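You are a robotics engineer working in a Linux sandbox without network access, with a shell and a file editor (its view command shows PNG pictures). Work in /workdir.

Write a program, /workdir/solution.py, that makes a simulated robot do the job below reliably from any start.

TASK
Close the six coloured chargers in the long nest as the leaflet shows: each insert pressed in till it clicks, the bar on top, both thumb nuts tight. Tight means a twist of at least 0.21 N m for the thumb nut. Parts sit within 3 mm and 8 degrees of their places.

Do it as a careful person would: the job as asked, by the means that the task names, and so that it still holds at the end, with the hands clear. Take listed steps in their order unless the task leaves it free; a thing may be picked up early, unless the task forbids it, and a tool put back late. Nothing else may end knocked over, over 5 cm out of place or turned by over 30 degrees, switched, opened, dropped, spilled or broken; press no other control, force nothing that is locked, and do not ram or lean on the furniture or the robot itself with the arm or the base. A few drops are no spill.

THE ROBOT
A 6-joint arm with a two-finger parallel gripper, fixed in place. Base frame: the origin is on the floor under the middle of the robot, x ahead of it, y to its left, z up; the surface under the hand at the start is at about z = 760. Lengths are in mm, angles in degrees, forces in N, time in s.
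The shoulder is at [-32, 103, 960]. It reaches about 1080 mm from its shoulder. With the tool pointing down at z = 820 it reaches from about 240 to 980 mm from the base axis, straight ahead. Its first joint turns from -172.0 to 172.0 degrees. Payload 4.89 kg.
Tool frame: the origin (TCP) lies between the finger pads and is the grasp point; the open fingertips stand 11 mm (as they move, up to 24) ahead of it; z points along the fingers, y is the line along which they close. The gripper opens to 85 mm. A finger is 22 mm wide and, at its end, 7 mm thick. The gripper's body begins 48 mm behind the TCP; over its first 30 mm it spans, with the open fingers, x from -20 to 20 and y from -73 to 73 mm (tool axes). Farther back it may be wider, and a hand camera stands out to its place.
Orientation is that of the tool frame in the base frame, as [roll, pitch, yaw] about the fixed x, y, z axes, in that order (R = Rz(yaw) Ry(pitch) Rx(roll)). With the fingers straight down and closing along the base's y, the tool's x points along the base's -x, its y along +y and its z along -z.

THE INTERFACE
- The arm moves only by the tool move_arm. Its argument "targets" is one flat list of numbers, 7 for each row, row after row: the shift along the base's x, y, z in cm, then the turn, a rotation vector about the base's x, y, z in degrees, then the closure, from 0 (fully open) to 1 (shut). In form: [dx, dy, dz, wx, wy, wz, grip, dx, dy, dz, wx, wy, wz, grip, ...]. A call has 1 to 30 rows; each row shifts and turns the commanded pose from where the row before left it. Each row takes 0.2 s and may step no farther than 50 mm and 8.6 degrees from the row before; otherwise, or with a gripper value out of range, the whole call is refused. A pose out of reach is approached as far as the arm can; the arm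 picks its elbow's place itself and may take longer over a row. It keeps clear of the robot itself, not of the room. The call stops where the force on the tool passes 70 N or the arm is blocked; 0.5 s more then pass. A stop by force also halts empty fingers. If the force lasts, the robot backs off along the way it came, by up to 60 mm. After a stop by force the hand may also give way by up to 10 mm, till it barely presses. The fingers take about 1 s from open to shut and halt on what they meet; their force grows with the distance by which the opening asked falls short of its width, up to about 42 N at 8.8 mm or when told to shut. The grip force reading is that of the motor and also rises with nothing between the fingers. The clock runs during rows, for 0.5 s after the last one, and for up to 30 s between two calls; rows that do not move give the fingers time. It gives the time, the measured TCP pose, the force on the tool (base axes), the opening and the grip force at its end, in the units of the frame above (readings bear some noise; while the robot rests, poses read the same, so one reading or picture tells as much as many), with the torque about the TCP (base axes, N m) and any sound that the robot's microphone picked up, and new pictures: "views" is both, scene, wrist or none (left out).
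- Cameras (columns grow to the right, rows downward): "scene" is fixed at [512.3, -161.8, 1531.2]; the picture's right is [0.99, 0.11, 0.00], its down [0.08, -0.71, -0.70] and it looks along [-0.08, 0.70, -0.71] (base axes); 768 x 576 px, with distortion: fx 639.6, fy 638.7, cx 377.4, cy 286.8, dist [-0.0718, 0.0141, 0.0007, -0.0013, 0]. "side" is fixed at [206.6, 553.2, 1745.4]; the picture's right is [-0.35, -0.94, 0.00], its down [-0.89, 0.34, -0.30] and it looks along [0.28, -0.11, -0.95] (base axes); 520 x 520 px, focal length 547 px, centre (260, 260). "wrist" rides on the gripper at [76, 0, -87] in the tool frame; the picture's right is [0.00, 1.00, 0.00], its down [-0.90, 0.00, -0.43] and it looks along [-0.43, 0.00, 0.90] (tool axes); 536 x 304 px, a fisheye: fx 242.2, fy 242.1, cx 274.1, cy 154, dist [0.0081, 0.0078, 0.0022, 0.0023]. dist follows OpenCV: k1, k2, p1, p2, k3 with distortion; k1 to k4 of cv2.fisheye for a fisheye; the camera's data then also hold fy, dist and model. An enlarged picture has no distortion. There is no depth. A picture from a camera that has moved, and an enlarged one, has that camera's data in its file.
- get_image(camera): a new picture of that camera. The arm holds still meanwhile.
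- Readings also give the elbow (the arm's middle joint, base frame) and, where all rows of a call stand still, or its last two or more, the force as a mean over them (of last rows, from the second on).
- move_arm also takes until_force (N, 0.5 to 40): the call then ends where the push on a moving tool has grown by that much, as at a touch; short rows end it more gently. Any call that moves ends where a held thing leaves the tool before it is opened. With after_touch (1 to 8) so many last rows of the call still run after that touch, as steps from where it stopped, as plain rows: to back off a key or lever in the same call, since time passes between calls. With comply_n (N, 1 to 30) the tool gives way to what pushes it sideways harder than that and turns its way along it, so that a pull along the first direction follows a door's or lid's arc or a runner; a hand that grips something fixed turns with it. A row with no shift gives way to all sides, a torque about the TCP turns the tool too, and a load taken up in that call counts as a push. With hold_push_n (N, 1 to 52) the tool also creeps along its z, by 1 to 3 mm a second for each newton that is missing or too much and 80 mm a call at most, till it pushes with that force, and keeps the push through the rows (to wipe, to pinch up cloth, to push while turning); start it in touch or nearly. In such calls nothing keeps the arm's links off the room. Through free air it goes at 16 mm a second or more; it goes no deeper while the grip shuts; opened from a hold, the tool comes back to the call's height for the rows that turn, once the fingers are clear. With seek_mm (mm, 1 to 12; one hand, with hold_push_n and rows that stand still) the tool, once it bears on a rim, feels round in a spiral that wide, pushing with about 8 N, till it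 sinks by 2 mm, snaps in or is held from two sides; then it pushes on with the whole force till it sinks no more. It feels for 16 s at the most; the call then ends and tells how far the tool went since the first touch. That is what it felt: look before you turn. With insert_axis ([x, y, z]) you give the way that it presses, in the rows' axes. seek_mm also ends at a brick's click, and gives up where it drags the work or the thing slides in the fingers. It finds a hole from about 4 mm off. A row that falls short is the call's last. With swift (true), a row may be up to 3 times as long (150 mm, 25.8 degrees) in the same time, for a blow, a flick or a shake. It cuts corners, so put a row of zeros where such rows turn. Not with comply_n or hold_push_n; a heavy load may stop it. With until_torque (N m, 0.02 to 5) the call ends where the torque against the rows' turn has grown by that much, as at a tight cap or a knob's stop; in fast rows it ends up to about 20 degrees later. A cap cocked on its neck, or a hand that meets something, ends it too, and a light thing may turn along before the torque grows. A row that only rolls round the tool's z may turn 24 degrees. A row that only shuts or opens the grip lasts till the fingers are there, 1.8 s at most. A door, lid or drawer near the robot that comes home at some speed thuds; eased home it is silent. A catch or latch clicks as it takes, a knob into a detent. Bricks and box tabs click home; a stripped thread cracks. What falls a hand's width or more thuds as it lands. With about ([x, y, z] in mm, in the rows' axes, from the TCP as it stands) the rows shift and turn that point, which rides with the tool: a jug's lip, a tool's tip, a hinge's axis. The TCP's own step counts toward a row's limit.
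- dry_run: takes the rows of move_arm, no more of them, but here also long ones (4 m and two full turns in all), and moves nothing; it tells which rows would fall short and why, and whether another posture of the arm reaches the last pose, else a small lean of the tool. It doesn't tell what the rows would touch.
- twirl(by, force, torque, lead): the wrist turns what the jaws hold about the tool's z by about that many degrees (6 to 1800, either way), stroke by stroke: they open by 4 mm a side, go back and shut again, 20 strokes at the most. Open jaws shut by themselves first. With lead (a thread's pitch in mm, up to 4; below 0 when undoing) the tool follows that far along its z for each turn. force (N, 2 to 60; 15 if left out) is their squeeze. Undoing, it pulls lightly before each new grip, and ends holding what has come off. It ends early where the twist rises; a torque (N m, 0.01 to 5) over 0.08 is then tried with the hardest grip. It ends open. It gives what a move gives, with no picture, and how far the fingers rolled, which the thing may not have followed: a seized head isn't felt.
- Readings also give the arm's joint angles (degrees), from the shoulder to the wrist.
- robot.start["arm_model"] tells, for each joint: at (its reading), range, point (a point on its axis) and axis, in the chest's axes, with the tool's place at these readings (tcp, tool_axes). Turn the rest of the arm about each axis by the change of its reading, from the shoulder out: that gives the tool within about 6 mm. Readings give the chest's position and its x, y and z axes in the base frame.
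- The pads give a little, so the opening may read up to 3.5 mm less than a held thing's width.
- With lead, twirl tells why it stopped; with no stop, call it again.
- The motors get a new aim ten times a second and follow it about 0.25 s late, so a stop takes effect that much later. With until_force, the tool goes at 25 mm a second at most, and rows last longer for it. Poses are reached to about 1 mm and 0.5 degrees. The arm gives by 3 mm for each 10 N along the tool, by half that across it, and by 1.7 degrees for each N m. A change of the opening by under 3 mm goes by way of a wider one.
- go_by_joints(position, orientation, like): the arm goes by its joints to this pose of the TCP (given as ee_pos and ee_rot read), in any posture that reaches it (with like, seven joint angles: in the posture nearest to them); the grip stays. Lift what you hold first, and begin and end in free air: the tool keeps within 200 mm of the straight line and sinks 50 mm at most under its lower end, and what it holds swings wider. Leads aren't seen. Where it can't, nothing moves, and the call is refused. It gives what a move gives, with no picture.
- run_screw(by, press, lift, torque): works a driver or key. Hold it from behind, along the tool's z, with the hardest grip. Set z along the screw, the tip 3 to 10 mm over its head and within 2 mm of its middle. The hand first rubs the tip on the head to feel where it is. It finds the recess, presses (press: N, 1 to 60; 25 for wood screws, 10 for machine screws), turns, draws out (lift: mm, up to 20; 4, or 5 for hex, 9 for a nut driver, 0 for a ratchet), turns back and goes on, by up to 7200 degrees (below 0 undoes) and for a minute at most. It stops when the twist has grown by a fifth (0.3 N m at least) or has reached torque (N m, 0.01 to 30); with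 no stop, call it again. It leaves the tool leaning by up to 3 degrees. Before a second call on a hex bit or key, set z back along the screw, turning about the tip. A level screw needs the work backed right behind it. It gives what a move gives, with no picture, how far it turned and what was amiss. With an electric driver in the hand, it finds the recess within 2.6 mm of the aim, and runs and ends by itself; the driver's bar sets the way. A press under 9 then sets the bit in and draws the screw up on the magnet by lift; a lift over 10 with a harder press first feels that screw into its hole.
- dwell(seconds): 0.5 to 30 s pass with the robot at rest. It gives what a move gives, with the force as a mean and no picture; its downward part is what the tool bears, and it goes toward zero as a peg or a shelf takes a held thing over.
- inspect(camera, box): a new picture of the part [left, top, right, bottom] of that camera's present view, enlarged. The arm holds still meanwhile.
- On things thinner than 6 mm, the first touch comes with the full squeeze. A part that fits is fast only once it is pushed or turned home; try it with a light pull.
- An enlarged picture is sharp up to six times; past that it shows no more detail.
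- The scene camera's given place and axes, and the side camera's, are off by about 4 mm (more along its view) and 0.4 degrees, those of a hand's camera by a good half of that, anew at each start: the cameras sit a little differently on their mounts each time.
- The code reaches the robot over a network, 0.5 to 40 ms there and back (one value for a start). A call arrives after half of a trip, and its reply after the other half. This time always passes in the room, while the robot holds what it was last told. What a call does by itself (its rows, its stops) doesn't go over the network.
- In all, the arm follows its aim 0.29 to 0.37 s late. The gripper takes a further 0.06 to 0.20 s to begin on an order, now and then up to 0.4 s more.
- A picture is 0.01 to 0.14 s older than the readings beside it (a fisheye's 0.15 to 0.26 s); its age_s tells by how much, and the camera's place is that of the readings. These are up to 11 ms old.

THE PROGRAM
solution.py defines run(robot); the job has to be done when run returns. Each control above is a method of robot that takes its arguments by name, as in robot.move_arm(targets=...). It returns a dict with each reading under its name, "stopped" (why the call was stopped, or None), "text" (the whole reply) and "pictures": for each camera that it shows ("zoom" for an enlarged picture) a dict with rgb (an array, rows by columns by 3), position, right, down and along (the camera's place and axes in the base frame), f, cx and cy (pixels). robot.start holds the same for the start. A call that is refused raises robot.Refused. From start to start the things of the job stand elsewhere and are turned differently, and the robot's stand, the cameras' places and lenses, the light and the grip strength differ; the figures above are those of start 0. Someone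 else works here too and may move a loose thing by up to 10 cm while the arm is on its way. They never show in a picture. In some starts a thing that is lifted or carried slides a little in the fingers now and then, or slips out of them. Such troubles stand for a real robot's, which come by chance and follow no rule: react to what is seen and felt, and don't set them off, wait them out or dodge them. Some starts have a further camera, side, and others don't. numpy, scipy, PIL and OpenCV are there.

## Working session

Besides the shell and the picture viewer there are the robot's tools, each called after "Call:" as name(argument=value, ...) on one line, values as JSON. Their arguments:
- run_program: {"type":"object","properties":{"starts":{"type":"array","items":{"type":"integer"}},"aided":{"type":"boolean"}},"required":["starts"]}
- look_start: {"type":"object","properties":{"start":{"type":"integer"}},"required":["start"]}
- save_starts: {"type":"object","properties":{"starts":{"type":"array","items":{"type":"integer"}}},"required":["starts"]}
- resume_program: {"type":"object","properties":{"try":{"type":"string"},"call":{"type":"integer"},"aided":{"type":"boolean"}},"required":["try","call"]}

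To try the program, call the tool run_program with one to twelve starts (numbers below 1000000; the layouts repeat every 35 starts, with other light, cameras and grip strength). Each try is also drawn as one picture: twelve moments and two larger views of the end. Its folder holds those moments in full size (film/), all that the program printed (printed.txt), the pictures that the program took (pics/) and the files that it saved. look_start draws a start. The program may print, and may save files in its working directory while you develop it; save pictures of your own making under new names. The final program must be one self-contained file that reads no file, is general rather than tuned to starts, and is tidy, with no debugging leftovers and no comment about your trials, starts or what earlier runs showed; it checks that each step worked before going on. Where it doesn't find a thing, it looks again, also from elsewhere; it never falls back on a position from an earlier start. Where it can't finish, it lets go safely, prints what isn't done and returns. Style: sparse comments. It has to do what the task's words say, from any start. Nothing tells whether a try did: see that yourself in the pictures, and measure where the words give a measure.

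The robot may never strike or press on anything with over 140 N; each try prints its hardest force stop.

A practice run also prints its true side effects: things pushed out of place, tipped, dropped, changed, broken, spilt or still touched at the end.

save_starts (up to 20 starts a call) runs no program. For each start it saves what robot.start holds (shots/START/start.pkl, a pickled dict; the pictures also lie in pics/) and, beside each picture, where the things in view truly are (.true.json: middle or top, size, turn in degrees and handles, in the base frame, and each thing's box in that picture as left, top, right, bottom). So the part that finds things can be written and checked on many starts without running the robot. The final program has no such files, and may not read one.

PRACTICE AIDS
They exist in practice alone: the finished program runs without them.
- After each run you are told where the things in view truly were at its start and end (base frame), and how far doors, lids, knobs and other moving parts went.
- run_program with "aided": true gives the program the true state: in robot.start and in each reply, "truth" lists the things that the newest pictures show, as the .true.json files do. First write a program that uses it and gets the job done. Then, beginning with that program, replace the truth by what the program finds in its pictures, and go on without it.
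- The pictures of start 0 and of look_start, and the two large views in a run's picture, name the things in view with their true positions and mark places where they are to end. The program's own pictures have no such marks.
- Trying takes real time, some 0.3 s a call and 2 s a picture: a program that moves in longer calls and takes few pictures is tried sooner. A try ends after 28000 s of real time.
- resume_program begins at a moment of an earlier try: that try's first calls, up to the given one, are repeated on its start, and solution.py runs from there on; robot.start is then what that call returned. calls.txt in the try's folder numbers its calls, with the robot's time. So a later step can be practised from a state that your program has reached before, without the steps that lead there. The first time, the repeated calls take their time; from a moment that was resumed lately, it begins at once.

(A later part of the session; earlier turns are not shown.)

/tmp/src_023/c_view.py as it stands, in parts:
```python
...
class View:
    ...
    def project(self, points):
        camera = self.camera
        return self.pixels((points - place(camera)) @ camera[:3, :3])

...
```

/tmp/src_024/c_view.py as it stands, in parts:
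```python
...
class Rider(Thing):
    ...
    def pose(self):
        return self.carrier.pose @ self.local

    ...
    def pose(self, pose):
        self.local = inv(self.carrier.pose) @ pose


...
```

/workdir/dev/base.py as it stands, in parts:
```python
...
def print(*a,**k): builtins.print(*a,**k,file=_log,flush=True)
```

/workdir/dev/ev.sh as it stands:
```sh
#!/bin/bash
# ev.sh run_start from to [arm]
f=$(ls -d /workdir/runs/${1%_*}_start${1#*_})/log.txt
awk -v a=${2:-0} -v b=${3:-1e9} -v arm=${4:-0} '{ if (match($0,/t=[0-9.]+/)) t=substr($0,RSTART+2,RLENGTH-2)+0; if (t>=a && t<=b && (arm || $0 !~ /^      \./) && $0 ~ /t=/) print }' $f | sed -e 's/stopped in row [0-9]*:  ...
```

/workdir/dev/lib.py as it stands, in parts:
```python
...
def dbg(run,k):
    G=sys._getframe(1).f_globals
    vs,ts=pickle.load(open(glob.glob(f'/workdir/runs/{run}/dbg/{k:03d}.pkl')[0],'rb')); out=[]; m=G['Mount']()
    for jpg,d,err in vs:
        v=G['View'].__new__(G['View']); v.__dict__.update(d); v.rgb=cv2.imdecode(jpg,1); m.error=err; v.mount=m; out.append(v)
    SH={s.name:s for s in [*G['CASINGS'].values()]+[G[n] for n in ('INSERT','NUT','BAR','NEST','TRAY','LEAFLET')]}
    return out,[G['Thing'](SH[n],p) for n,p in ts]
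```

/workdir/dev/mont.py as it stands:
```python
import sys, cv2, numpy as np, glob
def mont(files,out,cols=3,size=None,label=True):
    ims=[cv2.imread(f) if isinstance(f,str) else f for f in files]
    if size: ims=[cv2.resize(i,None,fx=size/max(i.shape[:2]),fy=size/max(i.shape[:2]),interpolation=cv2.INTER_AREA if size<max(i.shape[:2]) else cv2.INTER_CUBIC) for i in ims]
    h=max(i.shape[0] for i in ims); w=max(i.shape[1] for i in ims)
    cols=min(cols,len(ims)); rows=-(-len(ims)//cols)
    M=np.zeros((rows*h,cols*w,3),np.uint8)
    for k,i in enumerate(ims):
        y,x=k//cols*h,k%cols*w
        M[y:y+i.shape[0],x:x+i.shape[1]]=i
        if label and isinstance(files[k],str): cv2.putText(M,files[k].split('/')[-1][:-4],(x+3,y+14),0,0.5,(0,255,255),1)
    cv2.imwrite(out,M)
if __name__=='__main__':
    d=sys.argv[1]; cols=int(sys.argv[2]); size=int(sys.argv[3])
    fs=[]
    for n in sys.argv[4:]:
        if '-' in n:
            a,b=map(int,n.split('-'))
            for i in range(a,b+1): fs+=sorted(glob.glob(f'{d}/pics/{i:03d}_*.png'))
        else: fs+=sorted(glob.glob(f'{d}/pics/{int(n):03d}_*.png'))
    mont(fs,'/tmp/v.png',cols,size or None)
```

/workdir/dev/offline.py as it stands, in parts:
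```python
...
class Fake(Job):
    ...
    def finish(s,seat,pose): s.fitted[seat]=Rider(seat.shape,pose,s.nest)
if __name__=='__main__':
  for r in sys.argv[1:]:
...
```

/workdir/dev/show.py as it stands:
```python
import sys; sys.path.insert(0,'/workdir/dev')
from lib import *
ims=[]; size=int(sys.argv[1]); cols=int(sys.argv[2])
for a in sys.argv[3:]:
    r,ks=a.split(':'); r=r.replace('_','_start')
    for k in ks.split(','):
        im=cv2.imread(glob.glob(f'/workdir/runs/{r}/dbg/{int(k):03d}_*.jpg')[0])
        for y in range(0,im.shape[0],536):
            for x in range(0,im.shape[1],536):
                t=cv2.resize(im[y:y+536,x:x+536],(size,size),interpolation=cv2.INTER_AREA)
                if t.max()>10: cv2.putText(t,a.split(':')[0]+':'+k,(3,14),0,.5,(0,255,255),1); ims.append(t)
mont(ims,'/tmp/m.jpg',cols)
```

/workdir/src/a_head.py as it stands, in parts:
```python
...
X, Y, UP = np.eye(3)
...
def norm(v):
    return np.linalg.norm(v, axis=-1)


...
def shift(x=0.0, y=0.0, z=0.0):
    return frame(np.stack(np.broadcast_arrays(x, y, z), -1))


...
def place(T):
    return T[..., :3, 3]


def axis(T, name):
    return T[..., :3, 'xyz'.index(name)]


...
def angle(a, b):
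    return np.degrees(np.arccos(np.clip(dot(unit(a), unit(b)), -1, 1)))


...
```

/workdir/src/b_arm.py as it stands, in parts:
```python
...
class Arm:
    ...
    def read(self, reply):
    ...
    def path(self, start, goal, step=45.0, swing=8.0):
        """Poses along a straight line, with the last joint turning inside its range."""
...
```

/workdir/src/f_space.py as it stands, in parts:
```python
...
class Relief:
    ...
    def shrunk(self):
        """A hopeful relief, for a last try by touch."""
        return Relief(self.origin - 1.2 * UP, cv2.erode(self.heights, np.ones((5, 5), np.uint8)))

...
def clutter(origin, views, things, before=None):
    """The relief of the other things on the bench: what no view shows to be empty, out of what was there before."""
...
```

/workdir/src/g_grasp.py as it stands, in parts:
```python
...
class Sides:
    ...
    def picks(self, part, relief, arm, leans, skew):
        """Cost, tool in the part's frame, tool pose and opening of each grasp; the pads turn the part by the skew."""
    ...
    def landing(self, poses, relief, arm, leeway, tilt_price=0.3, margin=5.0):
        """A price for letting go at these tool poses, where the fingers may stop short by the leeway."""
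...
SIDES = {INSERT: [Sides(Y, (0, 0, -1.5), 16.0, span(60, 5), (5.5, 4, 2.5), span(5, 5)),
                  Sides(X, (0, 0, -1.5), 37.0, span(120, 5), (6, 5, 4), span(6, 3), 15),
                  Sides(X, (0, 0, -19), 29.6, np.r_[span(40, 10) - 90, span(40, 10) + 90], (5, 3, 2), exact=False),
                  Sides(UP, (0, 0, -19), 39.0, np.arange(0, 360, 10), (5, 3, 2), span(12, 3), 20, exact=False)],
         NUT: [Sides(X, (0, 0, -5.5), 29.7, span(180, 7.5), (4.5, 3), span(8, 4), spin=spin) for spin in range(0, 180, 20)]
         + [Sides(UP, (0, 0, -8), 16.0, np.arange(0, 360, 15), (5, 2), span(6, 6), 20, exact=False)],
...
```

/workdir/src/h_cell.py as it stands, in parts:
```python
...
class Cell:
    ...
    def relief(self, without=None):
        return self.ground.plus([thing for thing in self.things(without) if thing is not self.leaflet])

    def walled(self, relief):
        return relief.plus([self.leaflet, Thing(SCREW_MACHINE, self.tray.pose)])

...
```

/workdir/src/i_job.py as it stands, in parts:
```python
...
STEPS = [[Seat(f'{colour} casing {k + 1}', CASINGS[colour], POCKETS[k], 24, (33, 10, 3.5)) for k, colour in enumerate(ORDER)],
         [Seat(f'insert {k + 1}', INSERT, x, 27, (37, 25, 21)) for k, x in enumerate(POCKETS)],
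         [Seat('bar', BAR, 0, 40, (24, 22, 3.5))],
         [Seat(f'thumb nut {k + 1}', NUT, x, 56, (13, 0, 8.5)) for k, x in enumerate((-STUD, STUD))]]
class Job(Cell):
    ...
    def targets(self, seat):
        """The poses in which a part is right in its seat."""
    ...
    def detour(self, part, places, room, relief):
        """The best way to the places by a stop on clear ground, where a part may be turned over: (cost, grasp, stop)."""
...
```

```bash
cd /workdir; W=200 dev/ev.sh 036_46 340 420 1 | head -90; grep -a '\[034\] confirm' runs/036_start46/log.txt | cut -c1-700; python3 dev/show.py 440 3 036_46:32,33,34
```

```text
 . t=342.4 [509.5, 339.0, 849.2] [179.8, -0.3, -152.6] err [-0.27 -0.4 6.66] F [-0.2, 0.5, 1.1] w 16.4 TOUCH
t=342 lowered (0, 0) 3 3.66 [-0.24 -0.36]
 . t=344.1 [509.6, 339.0, 849.2] [179.8, -0.3, -152.6] err [-0.14 -0.36 0.09] F [0.1, 0.3, -0.6] w 22.3 
 . t=345.1 [509.1, 339.7, 888.5] [179.8, -0.3, -152.6] err [-0.64 0.44 -0.61] F [-0.1, 0.0, 0.3] w 22.3 
 . t=347.5 [509.9, 340.1, 876.0] [-179.8, -0.1, -152.6] err [0.06 0.64 0.19] F [-0.6, -0.4, 0.4] w 0.0 
 . t=350.5 [509.9, 339.2, 852.1] [-179.8, -0.1, -152.6] err [ 0.06 -0.26 16.29] F [-0.4, -0.9, 1.7] w 0.0 TOUCH
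t=350 pressed 15 0.3 ['snap']
 . t=351.4 [509.8, 339.3, 881.1] [-179.8, 0.0, -152.6] err [-0.04 -0.16 -0.72] F [-0.4, 0.3, 0.2] w 0.0 
t=351 [032] square 0.57 -5.6 [-0. -0.28 0. ] 21.51 | truth ins [ 0.29 -0.45 -0.18] yaw 28.0 tilt 0
 . t=353.3 [509.9, 339.3, 881.1] [-179.8, -0.1, -152.6] err [ 0.06 -0.16 -0.72] F [0.8, -1.1, 0.9] w 28.1 
 . t=356.8 [510.0, 339.5, 840.2] [-179.8, -0.1, -152.6] err [-0.14 -0.26 -0.72] F [-0.2, 0.4, 0.6] w 28.1 
 . t=358.3 [510.0, 339.5, 840.1] [-179.8, -0.1, -152.6] err [-0.14 -0.25 -0.42] F [-0.5, -1.5, -0.4] w 20.6 
 . t=359.4 [510.0, 339.5, 840.1] [-179.8, -0.1, -152.6] err [-0.14 -0.25 -0.42] F [0.6, 0.3, 0.5] w 27.6 
 . t=360.6 [510.0, 339.9, 882.2] [-179.8, 0.0, -152.6] err [-0.14 0.05 0.28] F [-0.3, -0.4, -0.3] w 27.6 
t=361 [033] square 0.66 0.41 [-0.6 0.33 -0. ] 27.52 | truth ins [-0.52 -0.18 -0.18] yaw 28.0 tilt 0
 . t=363.7 [594.1, 275.9, 1020.0] [179.9, -18.0, -152.7] err [ 0.06 -0.15 -0.32] F [-0.1, -0.2, 0.3] w 27.6 
t=364 [034] confirm 0.89 [('ye
t=364 TROUBLE the insert 1 is not in its seat
 . t=365.3 [593.1, 275.5, 1050.6] [179.9, -18.0, -152.6] err [-0.94 -0.55 0.28] F [-0.1, -0.1, -0.2] w 27.6 
 . t=366.2 [593.2, 275.5, 1050.4] [179.9, -18.0, -152.7] err [-0.84 -0.55 0.08] F [-0.1, 0.4, -0.3] w 27.6 
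 . t=370.4 [414.1, 546.2, 1079.5] [179.8, -12.0, -121.1] err [-1.44 0.75 -0.62] F [-0.4, -0.6, 0.4] w 85.2 
 . t=374.6 [507.3, 696.0, 1080.1] [179.9, -11.9, -31.0] err [ 0.16 0.05 -0.02] F [-0.5, 0.3, 0.9] w 85.2 
 . t=377.4 [665.3, 559.9, 1079.7] [179.7, -12.2, -45.4] err [ 0.66 1.15 -0.42] F [0.1, -0.3, -0.1] w 85.2 
 . t=380.2 [803.1, 397.1, 1080.5] [179.9, -12.1, -28.7] err [-0.04 -0.05 0.38] F [1.2, -0.1, -0.1] w 85.2 
 . t=383.2 [638.1, 235.2, 1080.2] [-179.8, -12.0, -38.8] err [-1.04 -0.65 0.08] F [0.2, 0.1, -0.3] w 85.2 
 . t=385.8 [482.4, 369.2, 1079.8] [180.0, -12.1, -21.8] err [ 0.36 -0.55 -0.32] F [0.9, -0.6, 0.5] w 85.2 
t=386 [035] survey [('bar', 0.97, ([-0., 66., 4.])), ('insert', 0.88, ([ -2., -194., 20.])), ('thumb nut', 0.83, ([156., -33., 5.])), ('insert', 0.82, ([-22., 1., 1.])), ('thumb nut', 0.8, ([-156., -3
 . t=418.3 [402.3, 395.3, 930.1] [155.9, -12.0, 4.0] err [0.16 0.15 0.08] F [-0.8, -0.7, -0.4] w 85.2 
t=364 cpu=104 [034] confirm 0.89 [('yellow casing 3', 0.7, array([-0.55, -0.54, -0.  ])), ('red casing 2', 0.69, array([-0.3 , -0.76, -0.  ])), ('blue casing 1', 0.39, array([ 0.16, -0.45, -0.  ])), ('yellow casing 4', 0.73, array([-0.26, -0.95, -0.  ])), ('blue casing 5', 0.71, array([-0.16, -0.71, -0.  ])), ('red casing 6', 0.72, array([ 0.07, -1.55, -0.  ])), ('insert 1', 0.25, array([ 0.19, -0.57, -0.  ]))]
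```

View /tmp/m.jpg

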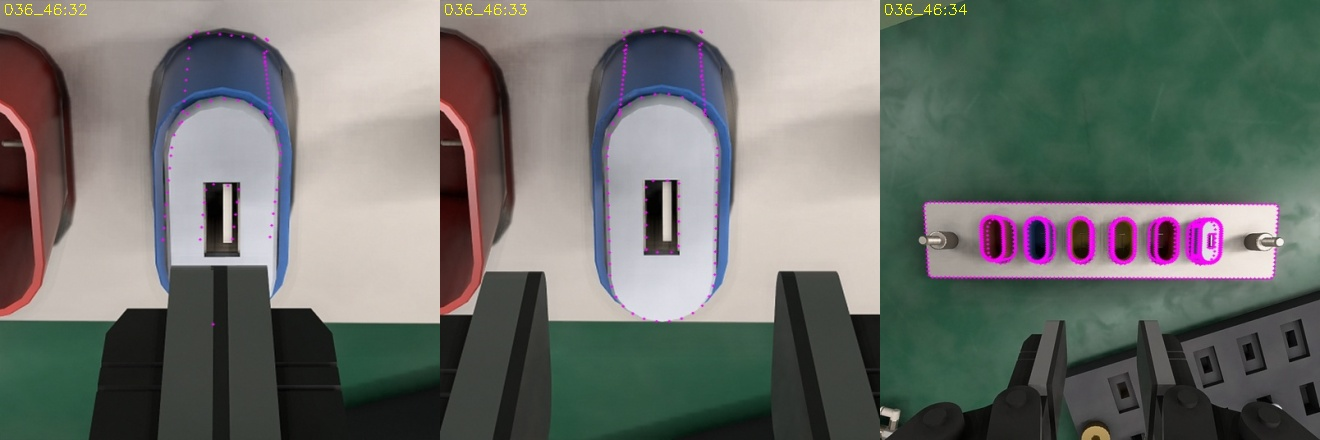

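```bash
cd /workdir; W=200 dev/ev.sh 036_46 386 800 | head -60; python3 - <<'E'
import sys; sys.path.insert(0,'/workdir/dev')
from offline import *
v,ts=dbg('036_start46',34)
im=v[0].rgb[...,::-1]
print(im.shape)
uv=v[0].project(ts[-1].middle); print(uv)
x,y=uv.astype(int)
cv2.imwrite('/tmp/m.jpg',cv2.resize(im[y-60:y+60,x-120:x+60],None,fx=5,fy=5,interpolation=cv2.INTER_CUBIC))
E
```

```text
t=386 [035] survey [('bar', 0.97, ([-0., 66., 4.])), ('insert', 0.88, ([ -2., -194., 20.])), ('thumb nut', 0.83, ([156., -33., 5.])), ('insert', 0.82, ([-22., 1., 1.])), ('thumb nut', 0.8, ([-156., -3
t=422 [036] study insert 0.44 [511.3 336.19 808.28] 15.21 | truth ins [ 1.3 -3.81 0.28] yaw 28.0 tilt 0
t=422 direct insert 2 1 19.56 15.21 49.0
t=440 [037] last look 0.35 [ 0.02 -0.04 -0.06] | truth ins [ 1.28 -3.8 0.2 ] yaw 28.0 tilt 0
t=444 gripped [-0.31 0.32 -0.14] 37.2
t=452 [038] hold 0.47 [ 0.64 0.31 -0.7 ] [ -2.53 -29.5 11.75] | truth ins [ 2.12 -11.74 2.38] yaw -155.0 tilt 13
t=461 lowered (0, 0) 3 32.52 [-0.23 0.7 ]
t=462 [039] hold 0.47 [ 0.25 -0.42 -1.09] [ 1.85 -0.68 -3.02] | truth ins [ 4.7 -10.46 -1.9 ] yaw -147.0 tilt 36
t=471 lowered (0, 0) 3 30.24 [-0.01 0.04]
t=472 [040] hold 0.44 [ 0. 0. -0.] [ 0. -0. 0.] | truth ins [ 4.08 -10.92 -1.74] yaw -151.0 tilt 37
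t=481 lowered (2, 0) 3 31.94 [-0.08 0.36]
t=483 [041] hold 0.44 [ 0. 0. -0.] [-0. -0. -0.] | truth ins [ 3.6 -11.31 -1.84] yaw -151.0 tilt 37
t=490 lowered (-2, 0) 3 26.64 [-0.24 0.22]
t=492 [042] hold 0.41 [-0. 0. 0.] [ 0. -0. -0.] | truth ins [ 3.28 -11.12 -2.34] yaw -151.0 tilt 37
t=499 lowered (4, 0) 3 34.32 [-0.25 0.29]
t=500 [043] hold 0.39 [-0. 0. -0.] [-0. -0. -0.] | truth ins [ 3.7 -10.61 -2.34] yaw -151.0 tilt 38
t=509 lowered (-4, 0) 3 23.94 [-0.07 0.69]
t=510 lowered (-4, 0) 8 20.69 [-0.47 1.19]
t=520 pressed 15 -0.3 ['pop', 'snap']
t=520 [044] square 0.07 0.36 [-0.82 -0.92 -0. ] 27.35 | truth red casing [ 0.63 0. 11.82] yaw 28.0 tilt 0
t=523 [045] confirm 0.89 [('ye
t=523 TROUBLE the blue casing 1 is not in its seat
t=565 [046] survey [('bar', 0.98, ([ 0., 66., 4.])), ('insert', 0.81, ([-114., 1., 1.])), ('thumb nut', 0.8, ([156., -33., 5.])), ('insert', 0.79, ([-22., 1., 0.])), ('thumb nut', 0.77, ([-156., -33.,
t=600 [047] study blue casing 0.14 [513.57 339.27 854.64] 166.1 | truth ins [-3.43 7.27 33.64] yaw -154.0 tilt 27
t=600 TROUBLE no blue casing was found that can be taken
t=642 [048] survey [('bar', 0.98, ([ 0., 66., 4.])), ('thumb nut', 0.81, ([156., -33., 5.])), ('thumb nut', 0.8, ([-156., -33., 5.])), ('insert', 0.78, ([-22., 1., 1.])), ('insert', 0.78, ([-114., 1.,
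t=678 [049] study blue casing 0.15 [513.59 340.92 853.32] 166.32 | truth ins [-3.41 8.92 32.32] yaw -154.0 tilt 27
t=678 TROUBLE no blue casing was found that can be taken
t=740 [050] survey [('bar', 0.98, ([ 0., 66., 4.])), ('insert', 0.83, ([-22., 1., 1.])), ('insert', 0.8, ([-116., 2., 1.])), ('thumb nut', 0.8, ([-156., -33., 5.])), ('thumb nut', 0.79, ([156., -33., 
t=775 [051] study blue casing 0.17 [513.26 337.72 848.5 ] 156.37 | truth ins [-3.74 5.72 27.5 ] yaw -154.0 tilt 27
t=775 TROUBLE no blue casing was found that can be taken
(536, 536, 3)
[394.49 293.21]
```

View /tmp/m.jpg

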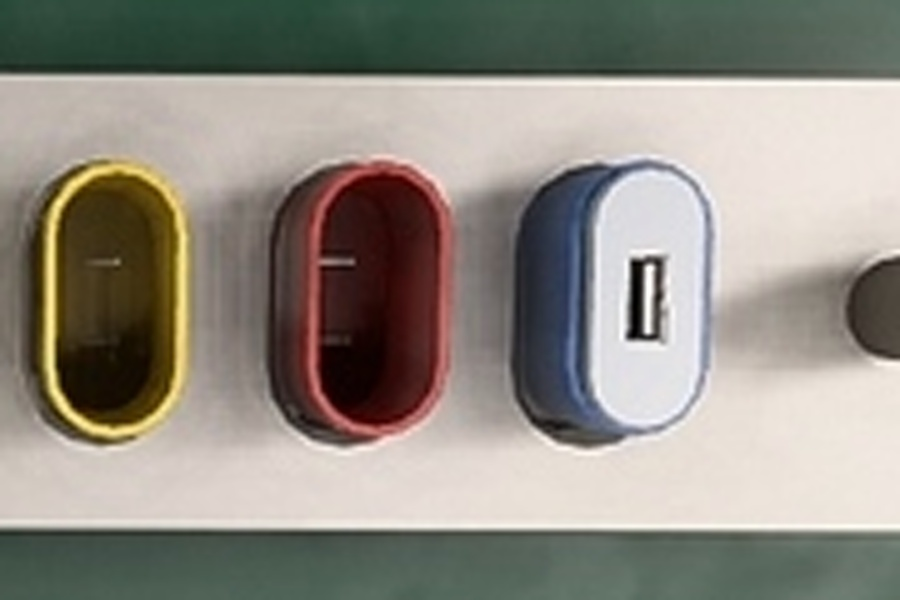

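```bash
cd /workdir; cat > /tmp/conf.py <<'E'
import re,glob,sys,collections
import numpy as np
for d in sorted(sum([glob.glob(f'/workdir/runs/{p}_start*') for p in sys.argv[1:]],[])):
    try: L=open(d+'/log.txt').read()
    except: continue
    st=collections.defaultdict(list)
    for line in L.split('\n'):
        if ' confirm ' in line:
            items=re.findall(r"\('([a-z ]+?)(?: \d)?', ([\d.]+),",line)
            names=re.findall(r"\('([a-z \d]+)', ([\d.]+),",line)
            nn=[n for n,_ in names]
            for n,s in names:
                kind='casing' if 'casing' in n else n.split()[0]
                if kind=='casing' and 'insert '+n[-1] in nn: continue
                if kind=='insert' and 'bar' in nn: continue
                st[kind].append(float(s))
    sq=[float(x) for x in re.findall(r'square ([\d.]+)',L)]
    print(d[-11:],{k:(min(v),round(float(np.median(v)),2)) for k,v in st.items() if k!='thumb'},'square',min(sq,default=0),len(sq))
E
python3 /tmp/conf.py 033 034 035 036
```

```text
033_start36 {} square 0 0
033_start37 {'casing': (0.52, 0.68), 'insert': (0.67, 0.85), 'bar': (0.81, 0.82)} square 0 0
033_start38 {'casing': (0.6, 0.72), 'insert': (0.72, 0.84), 'bar': (0.85, 0.86)} square 0 0
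033_start39 {'casing': (0.56, 0.74), 'insert': (0.81, 0.83), 'bar': (0.87, 0.87)} square 0 0
033_start43 {} square 0 0
033_start44 {} square 0 0
033_start48 {} square 0 0
033_start50 {} square 0 0
033_start51 {'casing': (0.46, 0.68), 'insert': (0.72, 0.8), 'bar': (0.86, 0.87)} square 0 0
033_start53 {} square 0 0
034_start36 {'casing': (0.55, 0.68), 'insert': (0.74, 0.82), 'bar': (0.86, 0.88)} square 0.78 11
034_start43 {'casing': (0.48, 0.7), 'insert': (0.69, 0.82), 'bar': (0.81, 0.84)} square 0.82 10
035_start42 {'casing': (0.52, 0.73), 'insert': (0.77, 0.84), 'bar': (0.85, 0.86)} square 0.77 7
035_start44 {'casing': (0.52, 0.71), 'insert': (0.54, 0.82), 'bar': (0.84, 0.85)} square 0.77 6
035_start45 {'casing': (0.46, 0.77), 'insert': (0.8, 0.82), 'bar': (0.87, 0.87)} square 0.83 6
035_start47 {'casing': (0.5, 0.71), 'insert': (0.7, 0.83), 'bar': (0.83, 0.84)} square 0.77 6
035_start48 {'casing': (0.67, 0.71), 'insert': (0.8, 0.82), 'bar': (0.84, 0.85)} square 0.76 7
035_start49 {'casing': (0.47, 0.74), 'insert': (0.81, 0.83), 'bar': (0.86, 0.86)} square 0.77 9
035_start50 {'casing': (0.6, 0.69), 'insert': (0.8, 0.83), 'bar': (0.82, 0.85)} square 0.8 7
035_start53 {'casing': (0.53, 0.71), 'insert': (0.79, 0.81), 'bar': (0.88, 0.89)} square 0.71 6
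036_start40 {'casing': (0.63, 0.69), 'insert': (0.74, 0.83), 'bar': (0.79, 0.8)} square 0.82 6
036_start41 {'casing': (0.49, 0.74), 'insert': (0.75, 0.85), 'bar': (0.82, 0.83)} square 0.79 6
036_start46 {'casing': (0.04, 0.71), 'insert': (0.0, 0.12)} square 0.07 3
036_start52 {'casing': (0.48, 0.74), 'insert': (0.78, 0.82)} square 0.76 6
036_start54 {'casing': (0.51, 0.65), 'insert': (0.76, 0.84), 'bar': (0.83, 0.85)} square 0.84 6
036_start77 {'casing': (0.65, 0.71), 'insert': (0.73, 0.83), 'bar': (0.81, 0.81)} square 0.76 6
```

```bash
cd /workdir; cat runs/036_start52/printed.txt | tail -20; W=220 dev/ev.sh 036_52 | grep -v -e confirm -e 'hold ' -e 'last look' -e gripped -e lowered -e square -e pressed| head -90
```

```text
Looking again: no blue casing was found that can be taken
Looking again: no insert was found that can be taken
Looking again: no insert was found that can be taken
Looking again: no insert was found that can be taken
Looking again: no insert was found that can be taken
Looking again: no insert was found that can be taken
Looking again: no insert was found that can be taken
Looking again: no insert was found that can be taken
Looking again: no insert was found that can be taken
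Not done: insert 2, bar, thumb nut 1, thumb nut 2
t=7 [001] fixtures 0.47 0.93
t=23 [002] nest [612.53 346.45 801.07] 0.97 [1.0, 0.0] [-0.84 0.53 2.37] | truth closing nest [ 0.52 -0.55 -25.43] yaw 156.0 tilt 0
t=43 [003] survey [('bar', 0.97, ([ 0., 66., 4.])), ('insert', 0.9, ([23., -0., 1.])), ('yellow casing', 0.89, ([115., -66., 5.])), ('insert', 0.89, ([-22., 1., 1.])), ('insert', 0.81, ([-115., 1., 1.])), ('thumb nut', 0
t=79 [004] study yellow casing 0.89 [718.56 453.42 792.89] 0.68 | truth yellow casing [ 0.56 -0.58 -0.11] yaw 45.0 tilt 0
t=79 direct yellow casing 3 0 0.21 0.68 32.4
t=117 [008] study yellow casing 0.9 [621.11 551.31 792.8 ] 0.22 | truth yellow casing [ 0.11 -0.69 -0.2 ] yaw 45.0 tilt 0
t=117 direct yellow casing 4 0 0.07 0.22 32.4
t=156 [012] study red casing 0.89 [653.7 518.69 792.4 ] 0.66 | truth red casing [ 0.7 -0.31 -0.6 ] yaw 45.0 tilt 0
t=156 direct red casing 2 0 0.2 0.66 32.4
t=195 [016] study red casing 0.75 [473.07 520.04 788.02] 0.96 | truth red casing [ 0.07 -0.96 0.02] yaw 55.0 tilt 0
t=195 direct red casing 6 0 0.29 0.96 32.4
t=233 [020] study blue casing 0.75 [789.94 352.36 787.95] 0.65 | truth blue casing [ 0.94 0.36 -0.05] yaw -90.0 tilt 0
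t=233 direct blue casing 1 0 0.19 0.65 32.4
t=271 TROUBLE no blue casing was found that can be taken
t=292 [024] survey [('bar', 0.97, ([-0., 66., 4.])), ('insert', 0.89, ([-22., 0., 1.])), ('insert', 0.88, ([24., -0., 1.])), ('thumb nut', 0.83, ([156., 16., 7.])), ('insert', 0.79, ([116., 0., 1.])), ('insert', 0.76, ([
t=330 [025] study blue casing 0.69 [534.1 773.26 787.72] 0.81 | truth blue casing [ 0.1 0.26 -0.28] yaw 101.0 tilt 0
t=330 direct blue casing 5 0 10.52 5.07 32.4
t=369 [029] study insert 0.88 [667.58 597.84 788.32] 0.77 | truth ins [-0.42 -0.16 -0.68] yaw 45.0 tilt 0
t=369 direct insert 6 0 4.15 0.77 28.0
t=421 [034] study insert 0.83 [700.04 565.49 787.78] 0.19 | truth ins [ 0.04 -0.51 -1.22] yaw 45.0 tilt 0
t=421 direct insert 5 0 3.97 0.19 28.0
t=473 [039] study insert 0.82 [765.18 500.35 787.99] 0.21 | truth ins [ 0.18 -0.65 -1.01] yaw 45.0 tilt 0
t=473 direct insert 4 0 3.98 0.21 28.0
t=524 [044] study insert 0.87 [602.52 663.16 787.94] 0.05 | truth ins [ 0.52 0.16 -1.06] yaw 45.0 tilt 0
t=524 direct insert 3 0 3.93 0.05 28.0
t=576 [049] study insert 0.71 [715.25 708.12 777.52] 8.96 | truth ins [ 0.25 -0.88 -1.48] yaw 136.0 tilt 8
t=576 direct insert 1 1 29.83 19.42 49.0
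t=638 [055] study insert 0.63 [779.03 672.17 766.34] 87.34 | truth ins [ 0.03 0.17 -0.66] yaw 132.0 tilt 87
t=655 [056] study insert 0.63 [569.16 809.44 779.49] 179.71 | truth thumb nut [ 19.16 140.44 -13.51] yaw -45.0 tilt 0
t=670 [057] study insert 0.11 [946.89 447.63 778.16] 5.9 | truth thumb nut [141.89 -35.37 -17.84] yaw 69.0 tilt 0
t=688 [058] study insert 0.18 [364.13 757.84 781.8 ] 158.6 | truth thumb nut [-185.87 88.84 -11.2 ] yaw -45.0 tilt 0
t=702 [059] study insert 0.23 [735.21 751.92 780.41] 15.77 | truth ins [-43.79 79.92 13.41] yaw 132.0 tilt 87
t=718 [060] study insert 0.16 [462.06 701.84 773.17] 22.56 | truth thumb nut [-87.94 32.84 -19.83] yaw -45.0 tilt 0
t=738 [061] look round
t=738 TROUBLE no insert was found that can be taken
t=786 [062] survey [('bar', 0.96, ([-0., 66., 4.])), ('thumb nut', 0.78, ([-156., -33., 5.])), ('thumb nut', 0.74, ([156., 16., 7.])), ('insert', 0.45, ([ 4., 131., -20.])), ('insert', 0.36, ([-238., 78., -10.])), ('inse
t=813 [063] study insert 0.09 [887.36 468.54 774.83] 19.74 | truth thumb nut [ 82.36 -14.46 -21.17] yaw 69.0 tilt 0
t=827 [064] study insert 0.11 [462.49 368.06 823.39] 67.84 | truth ins [-63.51 -15.94 15.39] yaw -114.0 tilt 0
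t=859 [065] study insert 0.15 [955.03 382.53 775.81] 21.41 | truth thumb nut [ 150.03 -100.47 -20.19] yaw 69.0 tilt 0
t=874 [066] study insert 0.71 [778.94 672.29 766.69] 87.42 | truth ins [-0.06 0.29 -0.31] yaw 132.0 tilt 87
t=911 [067] study insert 0.6 [569.48 809.65 779.63] 179.33 | truth thumb nut [ 19.48 140.65 -13.37] yaw -45.0 tilt 0
t=923 [068] study insert 0.11 [360.46 764.27 782.34] 124.97 | truth thumb nut [-189.54 95.27 -10.66] yaw -45.0 tilt 0
t=947 [069] look round
t=947 TROUBLE no insert was found that can be taken
t=1015 [070] survey [('bar', 0.95, ([-0., 66., 4.])), ('thumb nut', 0.77, ([-156., -33., 5.])), ('thumb nut', 0.67, ([156., 16., 8.])), ('insert', 0.45, ([ 4., 131., -20.])), ('insert', 0.27, ([321., 55., -9.])), ('thumb
t=1051 [071] study insert 0.17 [949.39 395.7 777.71] 12.84 | truth thumb nut [144.39 -87.3 -18.29] yaw 69.0 tilt 0
t=1066 [072] study insert 0.68 [779.01 672.01 766.2 ] 87.36 | truth ins [ 0.01 0.01 -0.8 ] yaw 132.0 tilt 87
t=1108 [073] look round
t=1108 TROUBLE no insert was found that can be taken
t=1177 [074] survey [('bar', 0.95, ([-0., 66., 4.])), ('thumb nut', 0.8, ([-156., -33., 5.])), ('thumb nut', 0.69, ([156., 16., 8.])), ('insert', 0.45, ([ 4., 131., -20.])), ('insert', 0.26, ([380., -68., -9.])), ('thumb
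t=1214 [075] study insert 0.21 [918.56 263.27 783.98] 41.88 | truth blue casing [219.56 -43.73 -12.02] yaw 66.0 tilt 0
t=1233 [076] study insert 0.16 [461.87 701.84 773.2 ] 22.87 | truth thumb nut [-88.13 32.84 -19.8 ] yaw -45.0 tilt 0
t=1253 [077] study insert 0.72 [779.07 672.33 766.25] 87.27 | truth ins [ 0.07 0.33 -0.75] yaw 132.0 tilt 87
t=1299 [078] look round
t=1299 TROUBLE no insert was found that can be taken
t=1368 [079] survey [('bar', 0.95, ([-0., 66., 4.])), ('thumb nut', 0.79, ([-156., -33., 5.])), ('thumb nut', 0.69, ([156., 16., 8.])), ('insert', 0.45, ([ 4., 131., -20.])), ('insert', 0.27, ([241., 38., -9.])), ('thumb
t=1408 [080] study insert 0.11 [876.46 450.52 786.09] 36.09 | truth thumb nut [ 71.46 -32.48 -9.91] yaw 69.0 tilt 0
t=1426 [081] study insert 0.72 [778.97 672.11 766.62] 87.45 | truth ins [-0.03 0.11 -0.38] yaw 132.0 tilt 87
t=1461 [082] look round
t=1461 TROUBLE no insert was found that can be taken
t=1530 [083] survey [('bar', 0.96, ([-0., 66., 4.])), ('thumb nut', 0.8, ([-156., -33., 5.])), ('thumb nut', 0.7, ([156., 16., 8.])), ('insert', 0.45, ([ 4., 131., -20.])), ('insert', 0.28, ([236., 38., -9.]))]
t=1570 [084] study insert 0.11 [880.27 443.22 781.21] 10.42 | truth thumb nut [ 75.27 -39.78 -14.79] yaw 69.0 tilt 0
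t=1587 [085] study insert 0.71 [779.17 672.35 766.55] 87.22 | truth ins [ 0.17 0.35 -0.45] yaw 132.0 tilt 87
t=1627 [086] look round
t=1627 TROUBLE no insert was found that can be taken
t=1696 [087] survey [('bar', 0.94, ([-0., 66., 5.])), ('thumb nut', 0.8, ([-156., -33., 5.])), ('thumb nut', 0.64, ([156., 16., 8.])), ('insert', 0.45, ([ 4., 131., -20.])), ('insert', 0.29, ([236., 38., -9.])), ('insert
t=1732 [088] study insert 0.12 [965.86 406.76 780.24] 10.87 | truth thumb nut [160.86 -76.24 -15.76] yaw 69.0 tilt 0
t=1748 [089] study insert 0.16 [544.53 374.28 809.03] 10.11 | truth ins [-16.47 4.28 1.03] yaw -114.0 tilt 0
t=1768 [090] study insert 0.21 [905.36 264.86 783.52] 21.55 | truth blue casing [206.36 -42.14 -12.48] yaw 66.0 tilt 0
t=1788 [091] study insert 0.1 [878.86 442.63 781.54] 15.49 | truth thumb nut [ 73.86 -40.37 -14.46] yaw 69.0 tilt 0
t=1806 [092] study insert 0.72 [779.62 672.45 765.44] 86.93 | truth ins [ 0.62 0.45 -1.56] yaw 132.0 tilt 87
t=1806 park 2 29.34 78.92 23.07 41.6 [424.42 559.99 768.71]
t=1869 [094] study insert 0.68 [444.11 553.19 766.85] 87.37 | truth ins [ 0.11 0.19 -0.15] yaw -110.0 tilt 87
t=1901 [095] look round
t=1901 TROUBLE no insert was found that can be taken
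t=1970 [096] survey [('bar', 0.96, ([-0., 66., 4.])), ('thumb nut', 0.77, ([-156., -33., 5.])), ('thumb nut', 0.67, ([156., 16., 7.])), ('insert', 0.54, ([-149., -190., -21.])), ('insert', 0.28, ([229., 57., -9.])), ('th
t=2013 [097] study insert 0.66 [444.07 553.15 767.15] 87.56 | truth ins [0.07 0.15 0.15] yaw -110.0 tilt 87
t=2034 [098] study insert 0.15 [895.27 461.2 780.96] 18.9 | truth thumb nut [ 90.27 -21.8 -15.04] yaw 69.0 tilt 0
t=2057 [099] look round
t=2057 TROUBLE no insert was found that can be taken
```

```bash
cd /workdir; python3 dev/show.py 440 4 036_52:55,94,95; cp /tmp/m.jpg /tmp/m1.jpg; cat /tmp/n9.py; cat dev/lib.py
```

```text
import sys; sys.path.insert(0,'/workdir/dev'); sys.argv=sys.argv[:1]
exec(open('/workdir/dev/offline.py').read().split("if __name__")[0])
r='031_start0'; j=Fake(r); j.survey({s.shape for s in j.open_seats()},set(CASINGS.values()),[],False); j.loose=[]
vs,ts=dbg(r,30); p=ts[0]; L=open(f'/workdir/runs/{r}/log.txt').read()
print(apply(inv(j.nest.pose),p.middle), apply(inv(j.nest.pose),place(j.tray.pose)), heading(axis(inv(j.nest.pose)@p.pose,'z')))
rel=j.relief(p); places=j.targets(STEPS[0][1])
for f in ([],[(p.middle,None)]):
    j.failures=f; t=time.time(); c,g,s=j.detour(p,places,rel,rel); print(c,g and (SIDES[p.shape].index(g.sides),g.cost,g.opening,angle(axis(g.pose,'z'),-UP),heading(axis(inv(j.nest.pose)@g.pose,'y'))),time.time()-t)
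import os, sys, json, glob, pickle, numpy as np, cv2
sys.path.insert(0,'/workdir/dev')
from mont import mont
np.set_printoptions(suppress=True,linewidth=170,precision=2)
def load_pic(png):
    d=json.load(open(png[:-4]+'.json')); d['rgb']=cv2.imread(png)[...,::-1].copy()
    for k in ('position','right','down','along'): d[k]=np.array(d[k],float)
    return d
def truth(s):
    T={}
    for f in glob.glob(f'/workdir/shots/{s}/pics/*.true.json'):
        for t in json.load(open(f))['things']: T[(t['name'],tuple(t['centre']))]=t
    return list(T.values())
def source(*names): return '\n\n'.join(open(f''+os.environ.get('SRC','/workdir/src')+f'/{n}.py').read().rstrip('\n')+'\n' for n in names)
def data(run):
    s,C,T,out=pickle.load(open(f'/workdir/runs/{run}/data.pkl','rb'))
    for o in out: o[2]['rgb']=cv2.imdecode(o[2]['rgb'],1)
    return s,C,T,out
def overlay(thing,view,others=(),img=None,col=(255,0,255),k=1):
    import builtins
    G=sys._getframe(1).f_globals
    img=cv2.resize(view.rgb[...,::-1],None,fx=k,fy=k,interpolation=cv2.INTER_CUBIC) if img is None else img
    p=thing.shape.contours(*thing.outlook(view))[0]
    p=G['apply'](thing.pose,p); p=p[view.shows(p,G['neighbours'](thing,others))]
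    for u in view.project(p): cv2.circle(img,tuple(np.rint(((u+.5)*k-.5)*8).astype(int)),9,col,-1,cv2.LINE_AA,3)
    return img
def dbg(run,k):
    G=sys._getframe(1).f_globals
    vs,ts=pickle.load(open(glob.glob(f'/workdir/runs/{run}/dbg/{k:03d}.pkl')[0],'rb')); out=[]; m=G['Mount']()
    for jpg,d,err in vs:
        v=G['View'].__new__(G['View']); v.__dict__.update(d); v.rgb=cv2.imdecode(jpg,1); m.error=err; v.mount=m; out.append(v)
    SH={s.name:s for s in [*G['CASINGS'].values()]+[G[n] for n in ('INSERT','NUT','BAR','NEST','TRAY','LEAFLET')]}
    return out,[G['Thing'](SH[n],p) for n,p in ts]
```

View /tmp/m1.jpg

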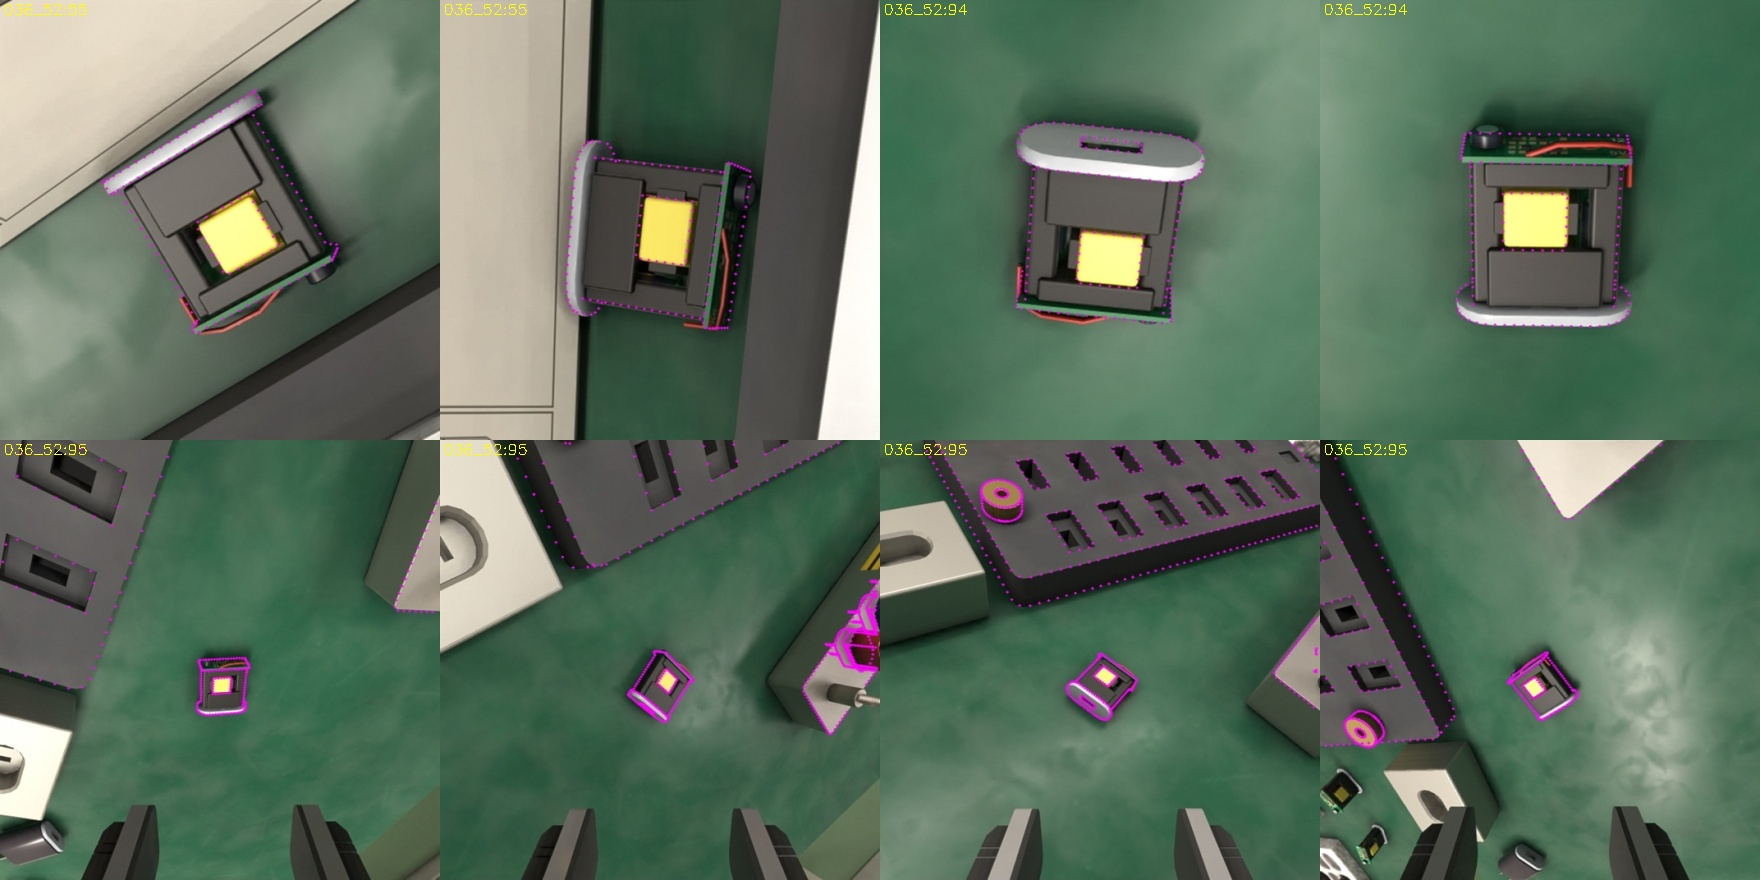

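View /workdir/runs/036_start52/film.png

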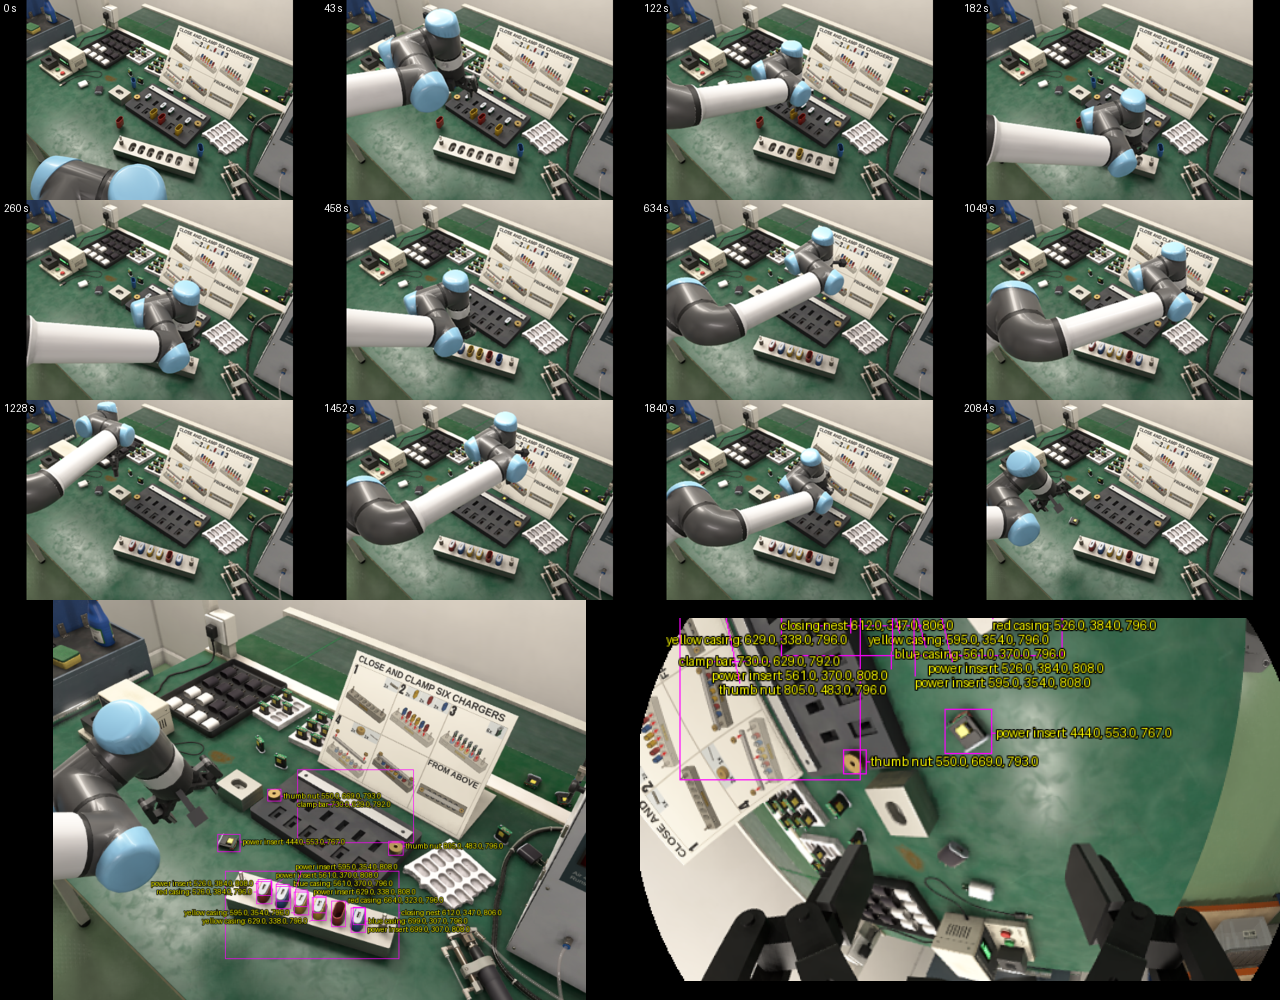

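```bash
cd /workdir; W=200 dev/ev.sh 025_17 | grep -e park -e direct -e TROUBLE -e 'look round'; cat > /tmp/p1.py <<'E'
import sys; sys.path.insert(0,'/workdir/dev'); sys.argv=sys.argv[:1]
exec(open('/workdir/dev/offline.py').read().split("if __name__")[0])
def state(r,ks,kl,kp):
    j=Fake(r); views,ts=dbg(r,ks); j.tray,j.nest,j.leaflet=ts[:3]
    j.ground=j.walled(clutter(j.ground.origin,views,ts))
    if kl:
        views,ts=dbg(r,kl); j.ground=j.walled(clutter(j.ground.origin,views,ts,j.ground))
    p=dbg(r,kp)[1][0]
    j.loose=[t for t in ts[3:] if norm(t.middle-p.middle)>10]
    for t in list(j.loose):
        for seat in STEPS[0]+STEPS[1]:
            if t.shape is seat.shape and norm(place(t.pose)-place(j.nest.pose@shift(seat.x,0,seat.z)))<5: j.fitted[seat]=t; j.loose.remove(t)
    j.loose.append(p); return j,p
def diag(p,places,room,rel,arm):
    for k,sides in enumerate(SIDES[p.shape]):
        cost,tools,poses,op=sides.picks(p,room,arm,[0],0)
        print(' sides',k,'picks',len(cost), cost.min() if len(cost) else None)
        if len(cost) and sides.exact:
            for t in places:
                l=sides.landing(t@tools,rel,arm,15); print('   landing',np.isfinite(l).sum(),(cost+l).min())
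if __name__=='__main__':
  r='036_start52'
  for ks,kl,kp in ((24,61,55),(96,99,97)):
    j,p=state(r,ks,kl,kp); rel=j.relief(p); places=j.targets(STEPS[1][1])
    print(p.middle, axis(p.pose,'z'), [s.name for s in j.fitted])
    diag(p,places,rel,rel,j.arm)
    for f in ([],[(p.middle,None)]):
      for room in (rel,rel.shrunk()):
        j.failures=f; t=time.time(); c,g,s=j.detour(p,places,room,rel); print(c,g and (SIDES[p.shape].index(g.sides),g.cost,g.opening,angle(axis(g.pose,'z'),-UP)),s if s is None else place(s),time.time()-t)
E
python3 /tmp/p1.py
```

```text
t=74 direct yellow casing 3 0 0.17 0.57 32.4
t=110 direct yellow casing 4 0 0.2 0.66 32.4
t=144 direct red casing 2 0 0.29 0.96 32.4
t=178 direct red casing 6 0 0.32 1.06 32.4
t=212 direct blue casing 1 0 0.16 0.53 32.4
t=252 direct blue casing 5 0 2.97 4.9 32.4
t=288 direct insert 1 0 3.99 0.24 28.0
t=335 direct insert 2 0 4.1 0.6 28.0
t=381 direct insert 3 0 3.96 0.17 28.0
t=432 direct insert 5 1 27.83 17.78 49.0
t=476 direct insert 4 0 4.2 0.94 28.0
t=529 park 2 20.94 67.72 22.4 41.6 [410.51 532.11 768.2 ]
t=565 direct insert 6 1 47.26 52.55 49.0
t=614 direct bar 0 20.02 2.9 38.0
t=646 direct thumb nut 1 0 0.2 0.67 41.7
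t=853 direct thumb nut 2 1 0.12 0.4 41.7
[779.03 672.17 766.34] [0.75 0.66 0.05] ['yellow casing 3', 'yellow casing 4', 'red casing 2', 'red casing 6', 'blue casing 1', 'blue casing 5', 'insert 6', 'insert 5', 'insert 4', 'insert 3', 'insert 1']
 sides 0 picks 0 None
 sides 1 picks 0 None
 sides 2 picks 3 14.299292901940282
 sides 3 picks 0 None
inf (2, np.float64(21.09858580388056), np.float64(41.6), np.float64(22.664309673134273)) [374.37 547.69 768.46] 3.9873714447021484
inf (2, np.float64(18.59858580388056), np.float64(41.6), np.float64(22.664309673134273)) [374.37 547.69 768.46] 4.156915903091431
inf (2, np.float64(21.09858580388056), np.float64(41.6), np.float64(22.664309673134273)) [374.37 547.69 768.46] 4.122772693634033
inf (2, np.float64(18.59858580388056), np.float64(41.6), np.float64(22.664309673134273)) [374.37 547.69 768.46] 4.4307966232299805
[444.07 553.15 767.15] [-0.94  0.34  0.04] ['yellow casing 3', 'yellow casing 4', 'red casing 2', 'red casing 6', 'blue casing 1', 'blue casing 5', 'insert 6', 'insert 5', 'insert 4', 'insert 3', 'insert 1']
 sides 0 picks 0 None
 sides 1 picks 328 15.734831318956974
   landing 0 inf
 sides 2 picks 36 0.734831318956975
 sides 3 picks 275 20.734831318956974
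inf (2, np.float64(1.46966263791395), np.float64(41.6), np.float64(2.4494377298565833)) [443.21 533.68 768.33] 5.0715651512146
inf (2, np.float64(1.46966263791395), np.float64(41.6), np.float64(2.4494377298565833)) [443.21 533.68 768.33] 5.231709957122803
inf (2, np.float64(1.46966263791395), np.float64(41.6), np.float64(2.4494377298565833)) [443.21 533.68 768.33] 5.051925897598267
inf (2, np.float64(1.46966263791395), np.float64(41.6), np.float64(2.4494377298565833)) [443.21 533.68 768.33] 5.120305776596069
```

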